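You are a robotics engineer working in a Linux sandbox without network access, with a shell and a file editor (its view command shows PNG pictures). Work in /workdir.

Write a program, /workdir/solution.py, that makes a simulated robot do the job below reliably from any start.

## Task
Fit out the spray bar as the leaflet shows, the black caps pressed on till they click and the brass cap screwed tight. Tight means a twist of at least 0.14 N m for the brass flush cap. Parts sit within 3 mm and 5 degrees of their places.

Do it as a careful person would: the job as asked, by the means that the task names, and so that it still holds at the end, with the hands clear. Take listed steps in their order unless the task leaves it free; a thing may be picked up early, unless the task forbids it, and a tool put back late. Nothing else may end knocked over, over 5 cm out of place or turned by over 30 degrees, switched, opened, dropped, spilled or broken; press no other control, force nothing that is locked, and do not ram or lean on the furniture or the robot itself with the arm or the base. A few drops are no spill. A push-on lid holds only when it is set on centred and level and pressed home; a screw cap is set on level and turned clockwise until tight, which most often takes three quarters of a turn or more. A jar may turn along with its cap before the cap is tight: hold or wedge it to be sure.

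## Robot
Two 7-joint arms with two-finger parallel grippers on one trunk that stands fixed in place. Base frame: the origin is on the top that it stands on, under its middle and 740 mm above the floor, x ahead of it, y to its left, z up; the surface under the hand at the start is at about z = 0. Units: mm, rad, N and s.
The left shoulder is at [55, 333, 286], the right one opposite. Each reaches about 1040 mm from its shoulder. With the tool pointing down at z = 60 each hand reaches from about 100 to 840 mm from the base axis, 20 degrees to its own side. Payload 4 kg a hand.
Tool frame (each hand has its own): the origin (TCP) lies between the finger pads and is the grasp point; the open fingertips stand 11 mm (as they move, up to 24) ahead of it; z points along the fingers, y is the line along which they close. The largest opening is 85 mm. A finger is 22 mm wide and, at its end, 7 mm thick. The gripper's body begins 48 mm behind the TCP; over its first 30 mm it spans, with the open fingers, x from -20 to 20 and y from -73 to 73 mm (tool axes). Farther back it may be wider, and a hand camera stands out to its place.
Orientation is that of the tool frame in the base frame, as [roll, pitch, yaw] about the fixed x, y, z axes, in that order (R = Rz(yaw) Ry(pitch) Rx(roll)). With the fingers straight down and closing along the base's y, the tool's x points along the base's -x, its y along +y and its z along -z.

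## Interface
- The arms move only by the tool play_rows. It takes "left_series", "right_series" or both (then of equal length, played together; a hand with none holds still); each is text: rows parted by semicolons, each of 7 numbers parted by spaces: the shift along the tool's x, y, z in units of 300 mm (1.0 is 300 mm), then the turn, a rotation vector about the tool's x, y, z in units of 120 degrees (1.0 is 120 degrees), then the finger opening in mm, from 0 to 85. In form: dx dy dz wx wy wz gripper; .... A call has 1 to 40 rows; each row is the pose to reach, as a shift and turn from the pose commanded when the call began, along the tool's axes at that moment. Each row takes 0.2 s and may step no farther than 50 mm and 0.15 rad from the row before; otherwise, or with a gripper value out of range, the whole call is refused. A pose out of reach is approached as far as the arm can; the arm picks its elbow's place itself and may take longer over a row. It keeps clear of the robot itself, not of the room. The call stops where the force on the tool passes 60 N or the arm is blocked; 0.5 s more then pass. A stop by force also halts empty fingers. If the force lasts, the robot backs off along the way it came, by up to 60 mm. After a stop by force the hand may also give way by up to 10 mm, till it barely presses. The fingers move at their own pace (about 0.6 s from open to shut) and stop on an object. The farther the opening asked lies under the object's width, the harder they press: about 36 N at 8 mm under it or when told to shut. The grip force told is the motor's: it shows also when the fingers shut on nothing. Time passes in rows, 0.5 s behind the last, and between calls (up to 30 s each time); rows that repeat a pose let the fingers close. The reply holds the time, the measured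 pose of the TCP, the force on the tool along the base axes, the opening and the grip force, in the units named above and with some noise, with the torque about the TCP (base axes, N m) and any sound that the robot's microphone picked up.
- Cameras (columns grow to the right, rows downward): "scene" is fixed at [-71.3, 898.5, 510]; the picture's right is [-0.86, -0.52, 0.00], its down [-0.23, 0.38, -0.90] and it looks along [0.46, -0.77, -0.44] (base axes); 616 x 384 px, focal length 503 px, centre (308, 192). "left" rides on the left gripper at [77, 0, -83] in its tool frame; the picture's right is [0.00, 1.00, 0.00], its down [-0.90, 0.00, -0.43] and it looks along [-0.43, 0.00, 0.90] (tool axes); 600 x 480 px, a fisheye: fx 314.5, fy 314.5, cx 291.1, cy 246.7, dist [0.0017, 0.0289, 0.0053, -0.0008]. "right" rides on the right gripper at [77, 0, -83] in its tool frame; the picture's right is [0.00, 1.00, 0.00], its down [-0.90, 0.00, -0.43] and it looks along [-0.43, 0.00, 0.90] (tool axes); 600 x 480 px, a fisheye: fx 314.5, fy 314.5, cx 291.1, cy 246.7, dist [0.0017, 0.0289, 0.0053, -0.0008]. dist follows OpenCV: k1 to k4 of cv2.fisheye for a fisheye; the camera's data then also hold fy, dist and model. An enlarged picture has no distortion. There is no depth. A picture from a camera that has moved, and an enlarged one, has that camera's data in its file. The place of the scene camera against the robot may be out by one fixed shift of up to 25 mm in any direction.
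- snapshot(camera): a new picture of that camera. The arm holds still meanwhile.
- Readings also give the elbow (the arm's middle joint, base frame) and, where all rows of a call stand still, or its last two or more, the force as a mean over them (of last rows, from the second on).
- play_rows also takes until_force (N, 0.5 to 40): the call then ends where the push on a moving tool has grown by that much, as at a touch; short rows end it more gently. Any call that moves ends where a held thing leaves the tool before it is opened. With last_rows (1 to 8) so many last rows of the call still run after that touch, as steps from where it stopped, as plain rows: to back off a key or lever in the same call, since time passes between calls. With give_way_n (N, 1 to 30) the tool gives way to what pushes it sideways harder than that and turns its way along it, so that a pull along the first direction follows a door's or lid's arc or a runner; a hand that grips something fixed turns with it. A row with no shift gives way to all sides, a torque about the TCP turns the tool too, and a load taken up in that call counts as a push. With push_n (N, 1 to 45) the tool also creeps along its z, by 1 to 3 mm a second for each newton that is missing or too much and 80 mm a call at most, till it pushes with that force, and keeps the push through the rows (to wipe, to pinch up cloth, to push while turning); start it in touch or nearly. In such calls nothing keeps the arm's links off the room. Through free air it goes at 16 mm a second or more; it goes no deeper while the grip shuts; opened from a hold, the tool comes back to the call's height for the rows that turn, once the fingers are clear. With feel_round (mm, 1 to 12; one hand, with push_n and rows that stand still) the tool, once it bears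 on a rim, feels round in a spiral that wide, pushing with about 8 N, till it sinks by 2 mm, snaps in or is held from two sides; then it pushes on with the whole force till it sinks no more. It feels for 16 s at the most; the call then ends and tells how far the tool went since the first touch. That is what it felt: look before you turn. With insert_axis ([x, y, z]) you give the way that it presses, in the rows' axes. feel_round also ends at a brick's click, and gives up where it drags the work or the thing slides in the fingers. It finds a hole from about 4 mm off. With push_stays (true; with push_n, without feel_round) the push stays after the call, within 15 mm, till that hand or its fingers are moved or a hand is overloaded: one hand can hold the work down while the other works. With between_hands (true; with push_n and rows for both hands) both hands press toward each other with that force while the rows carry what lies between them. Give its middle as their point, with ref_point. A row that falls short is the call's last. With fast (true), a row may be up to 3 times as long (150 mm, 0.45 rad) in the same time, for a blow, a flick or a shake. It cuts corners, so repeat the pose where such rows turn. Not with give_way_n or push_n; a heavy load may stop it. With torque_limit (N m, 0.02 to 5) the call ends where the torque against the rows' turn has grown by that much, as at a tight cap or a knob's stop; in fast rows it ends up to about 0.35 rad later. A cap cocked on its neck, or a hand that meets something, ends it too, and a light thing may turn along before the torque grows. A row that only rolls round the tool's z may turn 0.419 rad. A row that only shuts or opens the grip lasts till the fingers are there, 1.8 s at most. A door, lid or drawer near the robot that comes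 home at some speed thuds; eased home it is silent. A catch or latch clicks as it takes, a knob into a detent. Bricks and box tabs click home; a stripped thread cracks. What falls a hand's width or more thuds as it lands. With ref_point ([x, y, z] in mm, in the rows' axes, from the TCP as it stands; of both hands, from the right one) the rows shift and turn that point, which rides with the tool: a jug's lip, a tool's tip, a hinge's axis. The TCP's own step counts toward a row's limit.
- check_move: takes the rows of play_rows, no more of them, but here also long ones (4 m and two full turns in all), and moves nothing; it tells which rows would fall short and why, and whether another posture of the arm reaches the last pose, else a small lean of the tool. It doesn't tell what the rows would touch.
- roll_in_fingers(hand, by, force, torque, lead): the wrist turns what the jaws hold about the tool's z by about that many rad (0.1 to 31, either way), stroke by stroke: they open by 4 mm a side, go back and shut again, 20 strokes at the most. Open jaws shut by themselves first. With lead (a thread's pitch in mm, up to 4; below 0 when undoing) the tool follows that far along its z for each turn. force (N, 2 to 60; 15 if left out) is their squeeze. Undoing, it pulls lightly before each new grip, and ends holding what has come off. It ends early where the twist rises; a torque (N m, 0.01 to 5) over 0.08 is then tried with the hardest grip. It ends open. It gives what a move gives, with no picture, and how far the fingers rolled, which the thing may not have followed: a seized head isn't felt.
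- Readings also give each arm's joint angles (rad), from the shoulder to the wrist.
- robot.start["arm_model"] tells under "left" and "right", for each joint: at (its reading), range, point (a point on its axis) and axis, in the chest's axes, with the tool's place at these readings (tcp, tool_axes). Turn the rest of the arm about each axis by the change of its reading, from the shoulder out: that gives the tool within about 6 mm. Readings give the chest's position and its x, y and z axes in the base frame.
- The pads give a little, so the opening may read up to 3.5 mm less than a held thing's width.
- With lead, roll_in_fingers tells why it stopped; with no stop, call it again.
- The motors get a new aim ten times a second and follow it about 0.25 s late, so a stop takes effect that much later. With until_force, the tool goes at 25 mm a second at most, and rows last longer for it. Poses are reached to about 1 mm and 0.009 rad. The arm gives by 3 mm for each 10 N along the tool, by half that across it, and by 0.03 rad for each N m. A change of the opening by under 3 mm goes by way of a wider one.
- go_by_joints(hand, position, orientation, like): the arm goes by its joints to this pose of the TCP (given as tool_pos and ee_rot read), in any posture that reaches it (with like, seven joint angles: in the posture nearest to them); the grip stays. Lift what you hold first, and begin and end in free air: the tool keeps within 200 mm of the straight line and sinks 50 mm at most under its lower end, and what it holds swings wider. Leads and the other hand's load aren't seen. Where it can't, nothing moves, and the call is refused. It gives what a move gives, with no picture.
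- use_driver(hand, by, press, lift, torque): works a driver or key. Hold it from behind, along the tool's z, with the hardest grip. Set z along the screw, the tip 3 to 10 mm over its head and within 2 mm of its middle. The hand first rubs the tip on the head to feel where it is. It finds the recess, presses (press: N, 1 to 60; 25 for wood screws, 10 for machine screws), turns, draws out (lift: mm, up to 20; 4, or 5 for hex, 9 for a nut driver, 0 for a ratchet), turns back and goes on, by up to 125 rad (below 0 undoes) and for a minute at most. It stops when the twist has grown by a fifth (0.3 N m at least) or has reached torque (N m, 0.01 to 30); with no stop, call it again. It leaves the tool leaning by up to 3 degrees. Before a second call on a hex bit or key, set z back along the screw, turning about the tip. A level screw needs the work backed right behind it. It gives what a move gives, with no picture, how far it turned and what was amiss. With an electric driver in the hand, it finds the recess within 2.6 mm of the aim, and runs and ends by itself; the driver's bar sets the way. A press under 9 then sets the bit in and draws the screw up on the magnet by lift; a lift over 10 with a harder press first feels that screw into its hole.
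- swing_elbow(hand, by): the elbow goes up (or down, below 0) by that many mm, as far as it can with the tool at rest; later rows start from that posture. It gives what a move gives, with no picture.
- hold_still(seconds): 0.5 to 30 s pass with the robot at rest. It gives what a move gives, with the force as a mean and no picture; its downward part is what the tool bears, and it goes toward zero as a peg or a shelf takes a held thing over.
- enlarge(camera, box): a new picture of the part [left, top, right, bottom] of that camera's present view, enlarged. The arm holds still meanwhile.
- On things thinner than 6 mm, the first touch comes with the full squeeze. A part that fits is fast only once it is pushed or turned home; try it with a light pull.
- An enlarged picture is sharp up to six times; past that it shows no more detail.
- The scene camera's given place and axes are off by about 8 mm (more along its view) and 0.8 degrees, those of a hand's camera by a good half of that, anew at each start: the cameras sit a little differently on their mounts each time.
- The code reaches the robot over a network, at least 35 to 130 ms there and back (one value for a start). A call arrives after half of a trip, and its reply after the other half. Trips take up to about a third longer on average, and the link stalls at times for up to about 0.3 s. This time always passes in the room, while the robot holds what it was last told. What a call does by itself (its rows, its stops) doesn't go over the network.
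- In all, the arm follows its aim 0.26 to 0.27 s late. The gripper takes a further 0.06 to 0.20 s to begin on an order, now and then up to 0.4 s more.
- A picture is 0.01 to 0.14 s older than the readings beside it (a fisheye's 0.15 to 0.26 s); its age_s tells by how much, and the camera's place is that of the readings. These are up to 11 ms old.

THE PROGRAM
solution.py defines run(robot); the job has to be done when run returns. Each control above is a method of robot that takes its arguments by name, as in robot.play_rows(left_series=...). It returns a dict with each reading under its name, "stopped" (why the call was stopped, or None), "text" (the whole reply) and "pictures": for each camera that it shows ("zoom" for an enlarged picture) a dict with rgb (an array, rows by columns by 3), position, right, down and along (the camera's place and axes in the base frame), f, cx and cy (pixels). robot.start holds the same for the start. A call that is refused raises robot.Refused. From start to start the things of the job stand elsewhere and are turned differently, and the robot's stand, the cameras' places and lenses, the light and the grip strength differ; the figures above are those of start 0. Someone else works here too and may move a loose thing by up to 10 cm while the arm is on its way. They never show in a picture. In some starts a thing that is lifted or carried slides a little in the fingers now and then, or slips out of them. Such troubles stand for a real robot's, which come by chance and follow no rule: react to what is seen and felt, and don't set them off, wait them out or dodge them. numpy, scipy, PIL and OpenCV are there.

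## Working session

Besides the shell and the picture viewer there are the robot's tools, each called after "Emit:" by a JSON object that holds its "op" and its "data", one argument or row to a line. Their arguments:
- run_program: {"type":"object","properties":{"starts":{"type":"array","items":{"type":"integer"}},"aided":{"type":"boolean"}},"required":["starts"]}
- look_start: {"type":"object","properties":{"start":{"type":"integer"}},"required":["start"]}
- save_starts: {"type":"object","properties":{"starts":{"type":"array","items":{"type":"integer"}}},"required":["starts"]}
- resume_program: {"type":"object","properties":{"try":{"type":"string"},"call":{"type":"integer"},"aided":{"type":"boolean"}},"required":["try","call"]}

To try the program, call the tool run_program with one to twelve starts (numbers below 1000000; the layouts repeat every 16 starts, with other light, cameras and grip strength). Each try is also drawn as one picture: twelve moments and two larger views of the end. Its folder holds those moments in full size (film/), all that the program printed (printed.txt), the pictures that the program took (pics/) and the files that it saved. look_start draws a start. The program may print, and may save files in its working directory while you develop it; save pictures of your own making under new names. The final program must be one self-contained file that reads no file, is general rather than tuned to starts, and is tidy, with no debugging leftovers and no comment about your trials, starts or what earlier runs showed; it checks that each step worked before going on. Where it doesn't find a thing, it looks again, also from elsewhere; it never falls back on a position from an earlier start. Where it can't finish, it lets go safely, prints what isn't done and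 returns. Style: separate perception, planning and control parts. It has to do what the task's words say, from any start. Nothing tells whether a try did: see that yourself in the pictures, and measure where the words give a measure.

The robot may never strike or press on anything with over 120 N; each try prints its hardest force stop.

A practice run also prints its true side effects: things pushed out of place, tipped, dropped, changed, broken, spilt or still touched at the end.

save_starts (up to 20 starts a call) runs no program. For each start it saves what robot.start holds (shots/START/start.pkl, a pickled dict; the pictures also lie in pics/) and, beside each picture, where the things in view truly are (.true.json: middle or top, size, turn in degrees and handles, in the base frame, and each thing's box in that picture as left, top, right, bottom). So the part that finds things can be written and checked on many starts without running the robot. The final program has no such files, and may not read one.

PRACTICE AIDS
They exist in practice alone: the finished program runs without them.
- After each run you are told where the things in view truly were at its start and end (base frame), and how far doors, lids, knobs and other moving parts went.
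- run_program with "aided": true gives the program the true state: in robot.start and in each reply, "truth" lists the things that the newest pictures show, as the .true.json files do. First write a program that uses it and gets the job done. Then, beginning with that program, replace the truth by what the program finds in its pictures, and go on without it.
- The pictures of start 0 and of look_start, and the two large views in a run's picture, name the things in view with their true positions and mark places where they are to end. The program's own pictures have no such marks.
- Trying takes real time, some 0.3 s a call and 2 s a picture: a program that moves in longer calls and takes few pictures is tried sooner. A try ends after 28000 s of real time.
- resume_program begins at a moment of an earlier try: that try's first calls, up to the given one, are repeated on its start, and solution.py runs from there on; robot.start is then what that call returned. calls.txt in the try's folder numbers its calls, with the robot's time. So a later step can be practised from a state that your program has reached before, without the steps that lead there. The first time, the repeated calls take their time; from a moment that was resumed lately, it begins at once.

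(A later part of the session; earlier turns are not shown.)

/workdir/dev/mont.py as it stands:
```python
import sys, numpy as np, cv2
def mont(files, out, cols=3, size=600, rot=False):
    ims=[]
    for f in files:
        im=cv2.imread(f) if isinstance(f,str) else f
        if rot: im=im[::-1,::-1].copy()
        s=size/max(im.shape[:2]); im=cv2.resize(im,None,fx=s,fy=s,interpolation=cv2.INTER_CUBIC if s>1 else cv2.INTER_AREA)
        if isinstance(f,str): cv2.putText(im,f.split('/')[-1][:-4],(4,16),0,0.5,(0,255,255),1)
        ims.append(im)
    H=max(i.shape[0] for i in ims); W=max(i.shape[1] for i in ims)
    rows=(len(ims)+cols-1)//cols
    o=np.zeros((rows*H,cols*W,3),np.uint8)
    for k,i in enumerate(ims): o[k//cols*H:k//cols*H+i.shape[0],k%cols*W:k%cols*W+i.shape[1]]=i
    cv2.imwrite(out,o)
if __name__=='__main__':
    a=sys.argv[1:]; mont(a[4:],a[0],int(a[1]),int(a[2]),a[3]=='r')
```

Emit:
{"op": "run_program", "data": {
  "starts": [12,7,6,10]
}}

```text
start 12: the program ran to its end; ended at 796 s after 769 calls; force stops 0; side effects: none; picture: runs/014_start12/film.png
truly, at the start (base frame, mm): nozzle strainer middle [84.0, -67.0, 15.0], turned -97.0 degrees; red nozzle tip middle [519.0, -354.0, 13.0], turned -165.0 degrees; nozzle strainer middle [197.0, -145.0, 15.0], turned 49.0 degrees; blue nozzle tip middle [274.0, -388.0, 13.0], turned -146.0 degrees; nozzle strainer middle [270.0, -241.0, 15.0], turned 112.0 degrees; yellow nozzle tip middle [422.0, -149.0, 13.0], turned -118.0 degrees; nozzle strainer middle [358.0, -216.0, 15.0], turned -77.0 degrees; blue nozzle tip middle [595.0, -523.0, 13.0], turned -59.0 degrees; nozzle strainer middle [190.0, -36.0, 15.0], turned 109.0 degrees; red nozzle tip middle [718.0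, -248.0, 13.0], turned -121.0 degrees; quick cap middle [329.0, -7.0, 13.0], turned -114.0 degrees; quick cap middle [452.0, -208.0, 13.0], turned -151.0 degrees; quick cap middle [401.0, -493.0, 13.0], turned -55.0 degrees; quick cap middle [293.0, -323.0, 13.0], turned 3.0 degrees; brass flush cap middle [301.0, -424.0, 11.0], turned -70.0 degrees; leaflet middle [524.0, 5.0, 133.0], turned -44.0 degrees
truly, at the end (base frame, mm): red nozzle tip middle [357.0, -265.0, 79.0], turned -166.0 degrees; blue nozzle tip middle [324.0, -231.0, 79.0], turned -173.0 degrees; nozzle strainer middle [324.0, -232.0, 59.0], turned -165.0 degrees; yellow nozzle tip middle [291.0, -199.0, 79.0], turned -73.0 degrees; blue nozzle tip middle [259.0, -167.0, 79.0], turned -60.0 degrees; red nozzle tip middle [226.0, -134.0, 79.0], turned 178.0 degrees; quick cap middle [259.0, -167.0, 67.0], turned -32.0 degrees; quick cap middle [291.0, -199.0, 67.0], turned 148.0 degrees; quick cap middle [226.0, -134.0, 67.0], turned 85.0 degrees; quick cap middle [356.0, -264.0, 67.0], turned -9.0 degrees; quick cap middle [324.0, -232.0, 67.0], turned -57.0 degrees; brass flush cap middle [389.0, -297.0, 65.0], turned -23.0 degrees; leaflet middle [524.0, 5.0, 133.0], turned -44.0 degrees; strainer holder middle [180.0, 81.0, 12.0], turned -45.0 degrees
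Trying again: no way to take a black cap
Trying again: a black cap is no longer where it was
Trying again: a black cap is no longer where it was
Trying again: the left hand did not get there: out of reach
Trying again: a black cap is no longer where it was
Trying again: no view of a black cap
Trying again: what looked like a black cap is none
Trying again: a black cap is no longer where it was
Trying again: what looked like a black cap is none
Trying again: a black cap is no longer where it was
Trying again: the left hand did not get there: stopped in row 10 (left hand): the arm was blocked (upper arm on something outside); the commanded pose is now the measured one
Trying again: a black cap is no longer where it was
Trying again: no view of a black cap
Trying again: the right hand did not get there: out of reach
The spray bar is fitted out; the brass cap took a twist of 0.21 N m.
sim 796 s, real 1307 s, cpu 119 s, calls 769

start 7: the program ran to its end; ended at 347 s after 303 calls; force stops 0; side effects: none; picture: runs/014_start7/film.png
truly, at the start (base frame, mm): nozzle strainer middle [451.0, 618.0, 15.0], turned 18.0 degrees; red nozzle tip middle [317.0, -397.0, 13.0], turned -179.0 degrees; nozzle strainer middle [260.0, 421.0, 15.0], turned 150.0 degrees; blue nozzle tip middle [251.0, -309.0, 13.0], turned -111.0 degrees; nozzle strainer middle [188.0, 258.0, 15.0], turned 6.0 degrees; yellow nozzle tip middle [369.0, 90.0, 13.0], turned 158.0 degrees; nozzle strainer middle [95.0, 227.0, 15.0], turned -120.0 degrees; blue nozzle tip middle [131.0, 181.0, 13.0], turned -69.0 degrees; nozzle strainer middle [371.0, 357.0, 9.0], turned 47.0 degrees; red nozzle tip middle [53.0, -79.0, 13.0], turned 9.0 degrees; quick cap middle [362.0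, 159.0, 13.0], turned 56.0 degrees; quick cap middle [301.0, 108.0, 13.0], turned 168.0 degrees; quick cap middle [315.0, 325.0, 13.0], turned -111.0 degrees; quick cap middle [192.0, 167.0, 13.0], turned -39.0 degrees; quick cap middle [280.0, -104.0, 13.0], turned -146.0 degrees; brass flush cap middle [570.0, -154.0, 11.0], turned 152.0 degrees
truly, at the end (base frame, mm): nozzle strainer middle [265.0, 107.0, 59.0], turned 18.0 degrees; red nozzle tip middle [317.0, -397.0, 13.0], turned -179.0 degrees; nozzle strainer middle [265.0, 153.0, 59.0], turned 46.0 degrees; blue nozzle tip middle [251.0, -309.0, 13.0], turned -111.0 degrees; nozzle strainer middle [265.0, 199.0, 59.0], turned 12.0 degrees; yellow nozzle tip middle [369.0, 90.0, 13.0], turned 158.0 degrees; nozzle strainer middle [265.0, 61.0, 59.0], turned -150.0 degrees; blue nozzle tip middle [131.0, 181.0, 13.0], turned -69.0 degrees; nozzle strainer middle [371.0, 357.0, 9.0], turned 47.0 degrees; red nozzle tip middle [53.0, -79.0, 13.0], turned 9.0 degrees; quick cap middle [362.0, 159.0, 13.0], turned 56.0 degrees; quick cap middle [301.0, 108.0, 13.0], turned 168.0 degrees; quick cap middle [315.0, 325.0, 13.0], turned -111.0 degrees; quick cap middle [192.0, 167.0, 13.0], turned -39.0 degrees; quick cap middle [280.0, -104.0, 13.0], turned -146.0 degrees; brass flush cap middle [570.0, -154.0, 11.0], turned 152.0 degrees
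Trying again: a strainer is no longer where it was
Trying again: the strainer could not be located
Trying again: no way to take a strainer
Trying again: no way to take a strainer
Trying again: no way to take a strainer
Trying again: no way to take a strainer
Trying again: no way to take a strainer
Trying again: no way to take a strainer
Trying again: no way to take a strainer
Trying again: no way to take a strainer
Trying again: no way to take a strainer
Trying again: no way to take a strainer
Trying again: no way to take a strainer
Trying again: no way to take a strainer
Trying again: no way to take a strainer
Trying again: no way to take a strainer
Trying again: no way to take a strainer
Trying again: no way to take a strainer
Stopping: too many attempts failed.
Not done: strainer on port 1, red tip on port 1, blue tip on port 2, yellow tip on port 3, blue tip on port 4, red tip on port 5, black cap on port 1, black cap on port 2, black cap on port 3, black cap on port 4, black cap on port 5, brass cap on port 6, tightening the brass cap.
sim 346 s, real 440 s, cpu 67 s, calls 303

start 6: the program ran to its end; ended at 826 s after 617 calls; force stops 0; side effects: none; picture: runs/014_start6/film.png
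truly, at the start (base frame, mm): nozzle strainer middle [242.0, 247.0, 15.0], turned -35.0 degrees; red nozzle tip middle [493.0, -119.0, 9.0], turned 129.0 degrees; nozzle strainer middle [354.0, 112.0, 21.0], turned -51.0 degrees; blue nozzle tip middle [301.0, -302.0, 13.0], turned -57.0 degrees; nozzle strainer middle [234.0, 373.0, 15.0], turned 154.0 degrees; yellow nozzle tip middle [340.0, -144.0, 13.0], turned 54.0 degrees; nozzle strainer middle [144.0, 30.0, 15.0], turned -68.0 degrees; blue nozzle tip middle [404.0, -15.0, 13.0], turned -34.0 degrees; nozzle strainer middle [236.0, 101.0, 15.0], turned -61.0 degrees; red nozzle tip middle [109.0, -97.0, 13.0], turned 54.0 degrees; quick cap middle [500.0, 474.0, 13.0], turned -54.0 degrees; quick cap middle [115.0, 195.0, 13.0], turned 134.0 degrees; quick cap middle [431.0, 138.0, 13.0], turned 76.0 degrees; quick cap middle [264.0, -176.0, 13.0], turned 60.0 degrees; quick cap middle [276.0, 10.0, 13.0], turned 36.0 degrees; brass flush cap middle [421.0, 79.0, 11.0], turned -124.0 degrees
truly, at the end (base frame, mm): nozzle strainer middle [315.0, 7.0, 59.0], turned -103.0 degrees; red nozzle tip middle [315.0, 146.0, 70.0], turned -72.0 degrees; nozzle strainer middle [315.0, 99.0, 59.0], turned -139.0 degrees; blue nozzle tip middle [315.0, 98.0, 79.0], turned -51.0 degrees; nozzle strainer middle [315.0, -39.0, 59.0], turned -95.0 degrees; yellow nozzle tip middle [315.0, 52.0, 79.0], turned 55.0 degrees; nozzle strainer middle [315.0, 53.0, 59.0], turned -68.0 degrees; blue nozzle tip middle [315.0, 6.0, 79.0], turned -34.0 degrees; nozzle strainer middle [205.0, -17.0, 9.0], turned -102.0 degrees; red nozzle tip middle [315.0, -39.0, 79.0], turned 51.0 degrees; quick cap middle [500.0, 474.0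, 13.0], turned -54.0 degrees; quick cap middle [115.0, 195.0, 13.0], turned 134.0 degrees; quick cap middle [431.0, 138.0, 13.0], turned 76.0 degrees; quick cap middle [264.0, -176.0, 13.0], turned 60.0 degrees; quick cap middle [276.0, 10.0, 13.0], turned 36.0 degrees; brass flush cap middle [421.0, 79.0, 11.0], turned -124.0 degrees
Trying again: the red tip would not go on to port 1
Trying again: the red tip is not under the hand
Trying again: no way to take a red tip
Trying again: the left hand did not get there: out of reach
Trying again: the left hand did not get there: out of reach
Trying again: the red tip does not sit on port 1
Trying again: the red tip does not sit on port 1
Trying again: the red tip does not sit on port 1
Trying again: the red tip does not sit on port 1
Trying again: the red tip does not sit on port 1
Trying again: the red tip does not sit on port 1
Trying again: the red tip does not sit on port 1
Trying again: the red tip does not sit on port 1
Trying again: the red tip does not sit on port 1
Trying again: the red tip does not sit on port 1
Trying again: the red tip does not sit on port 1
Stopping: too many attempts failed.
Not done: red tip on port 1, black cap on port 1, black cap on port 2, black cap on port 3, black cap on port 4, black cap on port 5, brass cap on port 6, tightening the brass cap.
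sim 826 s, real 1077 s, cpu 89 s, calls 617

start 10: the program ran to its end; ended at 654 s after 576 calls; force stops 0; side effects: none; picture: runs/014_start10/film.png
truly, at the start (base frame, mm): nozzle strainer middle [162.0, 282.0, 15.0], turned 124.0 degrees; red nozzle tip middle [217.0, -153.0, 13.0], turned -109.0 degrees; nozzle strainer middle [375.0, 108.0, 15.0], turned -99.0 degrees; blue nozzle tip middle [383.0, 46.0, 13.0], turned 152.0 degrees; nozzle strainer middle [95.0, 513.0, 15.0], turned -77.0 degrees; yellow nozzle tip middle [204.0, -110.0, 13.0], turned 149.0 degrees; nozzle strainer middle [354.0, 540.0, 8.0], turned -72.0 degrees; blue nozzle tip middle [383.0, -271.0, 13.0], turned 157.0 degrees; nozzle strainer middle [314.0, 285.0, 15.0], turned 128.0 degrees; red nozzle tip middle [308.0, 12.0, 13.0], turned -31.0 degrees; quick cap middle [342.0, 234.0, 13.0], turned -146.0 degrees; quick cap middle [226.0, 397.0, 13.0], turned 116.0 degrees; quick cap middle [484.0, 531.0, 13.0], turned 88.0 degrees; quick cap middle [311.0, 173.0, 13.0], turned -10.0 degrees; quick cap middle [178.0, 89.0, 13.0], turned 169.0 degrees; brass flush cap middle [132.0, -132.0, 11.0], turned -44.0 degrees
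truly, at the end (base frame, mm): red nozzle tip middle [214.0, 245.0, 79.0], turned 74.0 degrees; blue nozzle tip middle [215.0, 106.0, 79.0], turned 153.0 degrees; nozzle strainer middle [215.0, 245.0, 59.0], turned 169.0 degrees; yellow nozzle tip middle [216.0, 153.0, 79.0], turned -176.0 degrees; blue nozzle tip middle [215.0, 200.0, 79.0], turned -113.0 degrees; red nozzle tip middle [215.0, 60.0, 79.0], turned -25.0 degrees; quick cap middle [215.0, 61.0, 67.0], turned -146.0 degrees; quick cap middle [215.0, 153.0, 67.0], turned 15.0 degrees; quick cap middle [215.0, 199.0, 67.0], turned 98.0 degrees; quick cap middle [215.0, 107.0, 67.0], turned -15.0 degrees; quick cap middle [178.0, 89.0, 13.0], turned 169.0 degrees; brass flush cap middle [132.0, -132.0, 11.0], turned -44.0 degrees; strainer holder middle [317.0, 459.0, 12.0], turned -84.0 degrees
Trying again: no way to take a black cap
Trying again: no way to take a black cap
Trying again: a black cap is no longer where it was
Trying again: a black cap is no longer where it was
Trying again: a black cap is no longer where it was
Trying again: no way to take a black cap
Trying again: no way to take a black cap
Trying again: what looked like a black cap is none
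Trying again: the black cap is not under the hand
Trying again: what looked like a black cap is none
Trying again: a black cap is no longer where it was
Trying again: no way to take a black cap
Trying again: no way to take a black cap
Trying again: no way to take a black cap
Trying again: no way to take a black cap
Trying again: what looked like a black cap is none
Trying again: the black cap slipped out of the fingers
Trying again: a black cap is no longer where it was
Stopping: too many attempts failed.
Not done: black cap on port 5, brass cap on port 6, tightening the brass cap.
sim 654 s, real 889 s, cpu 100 s, calls 576
```

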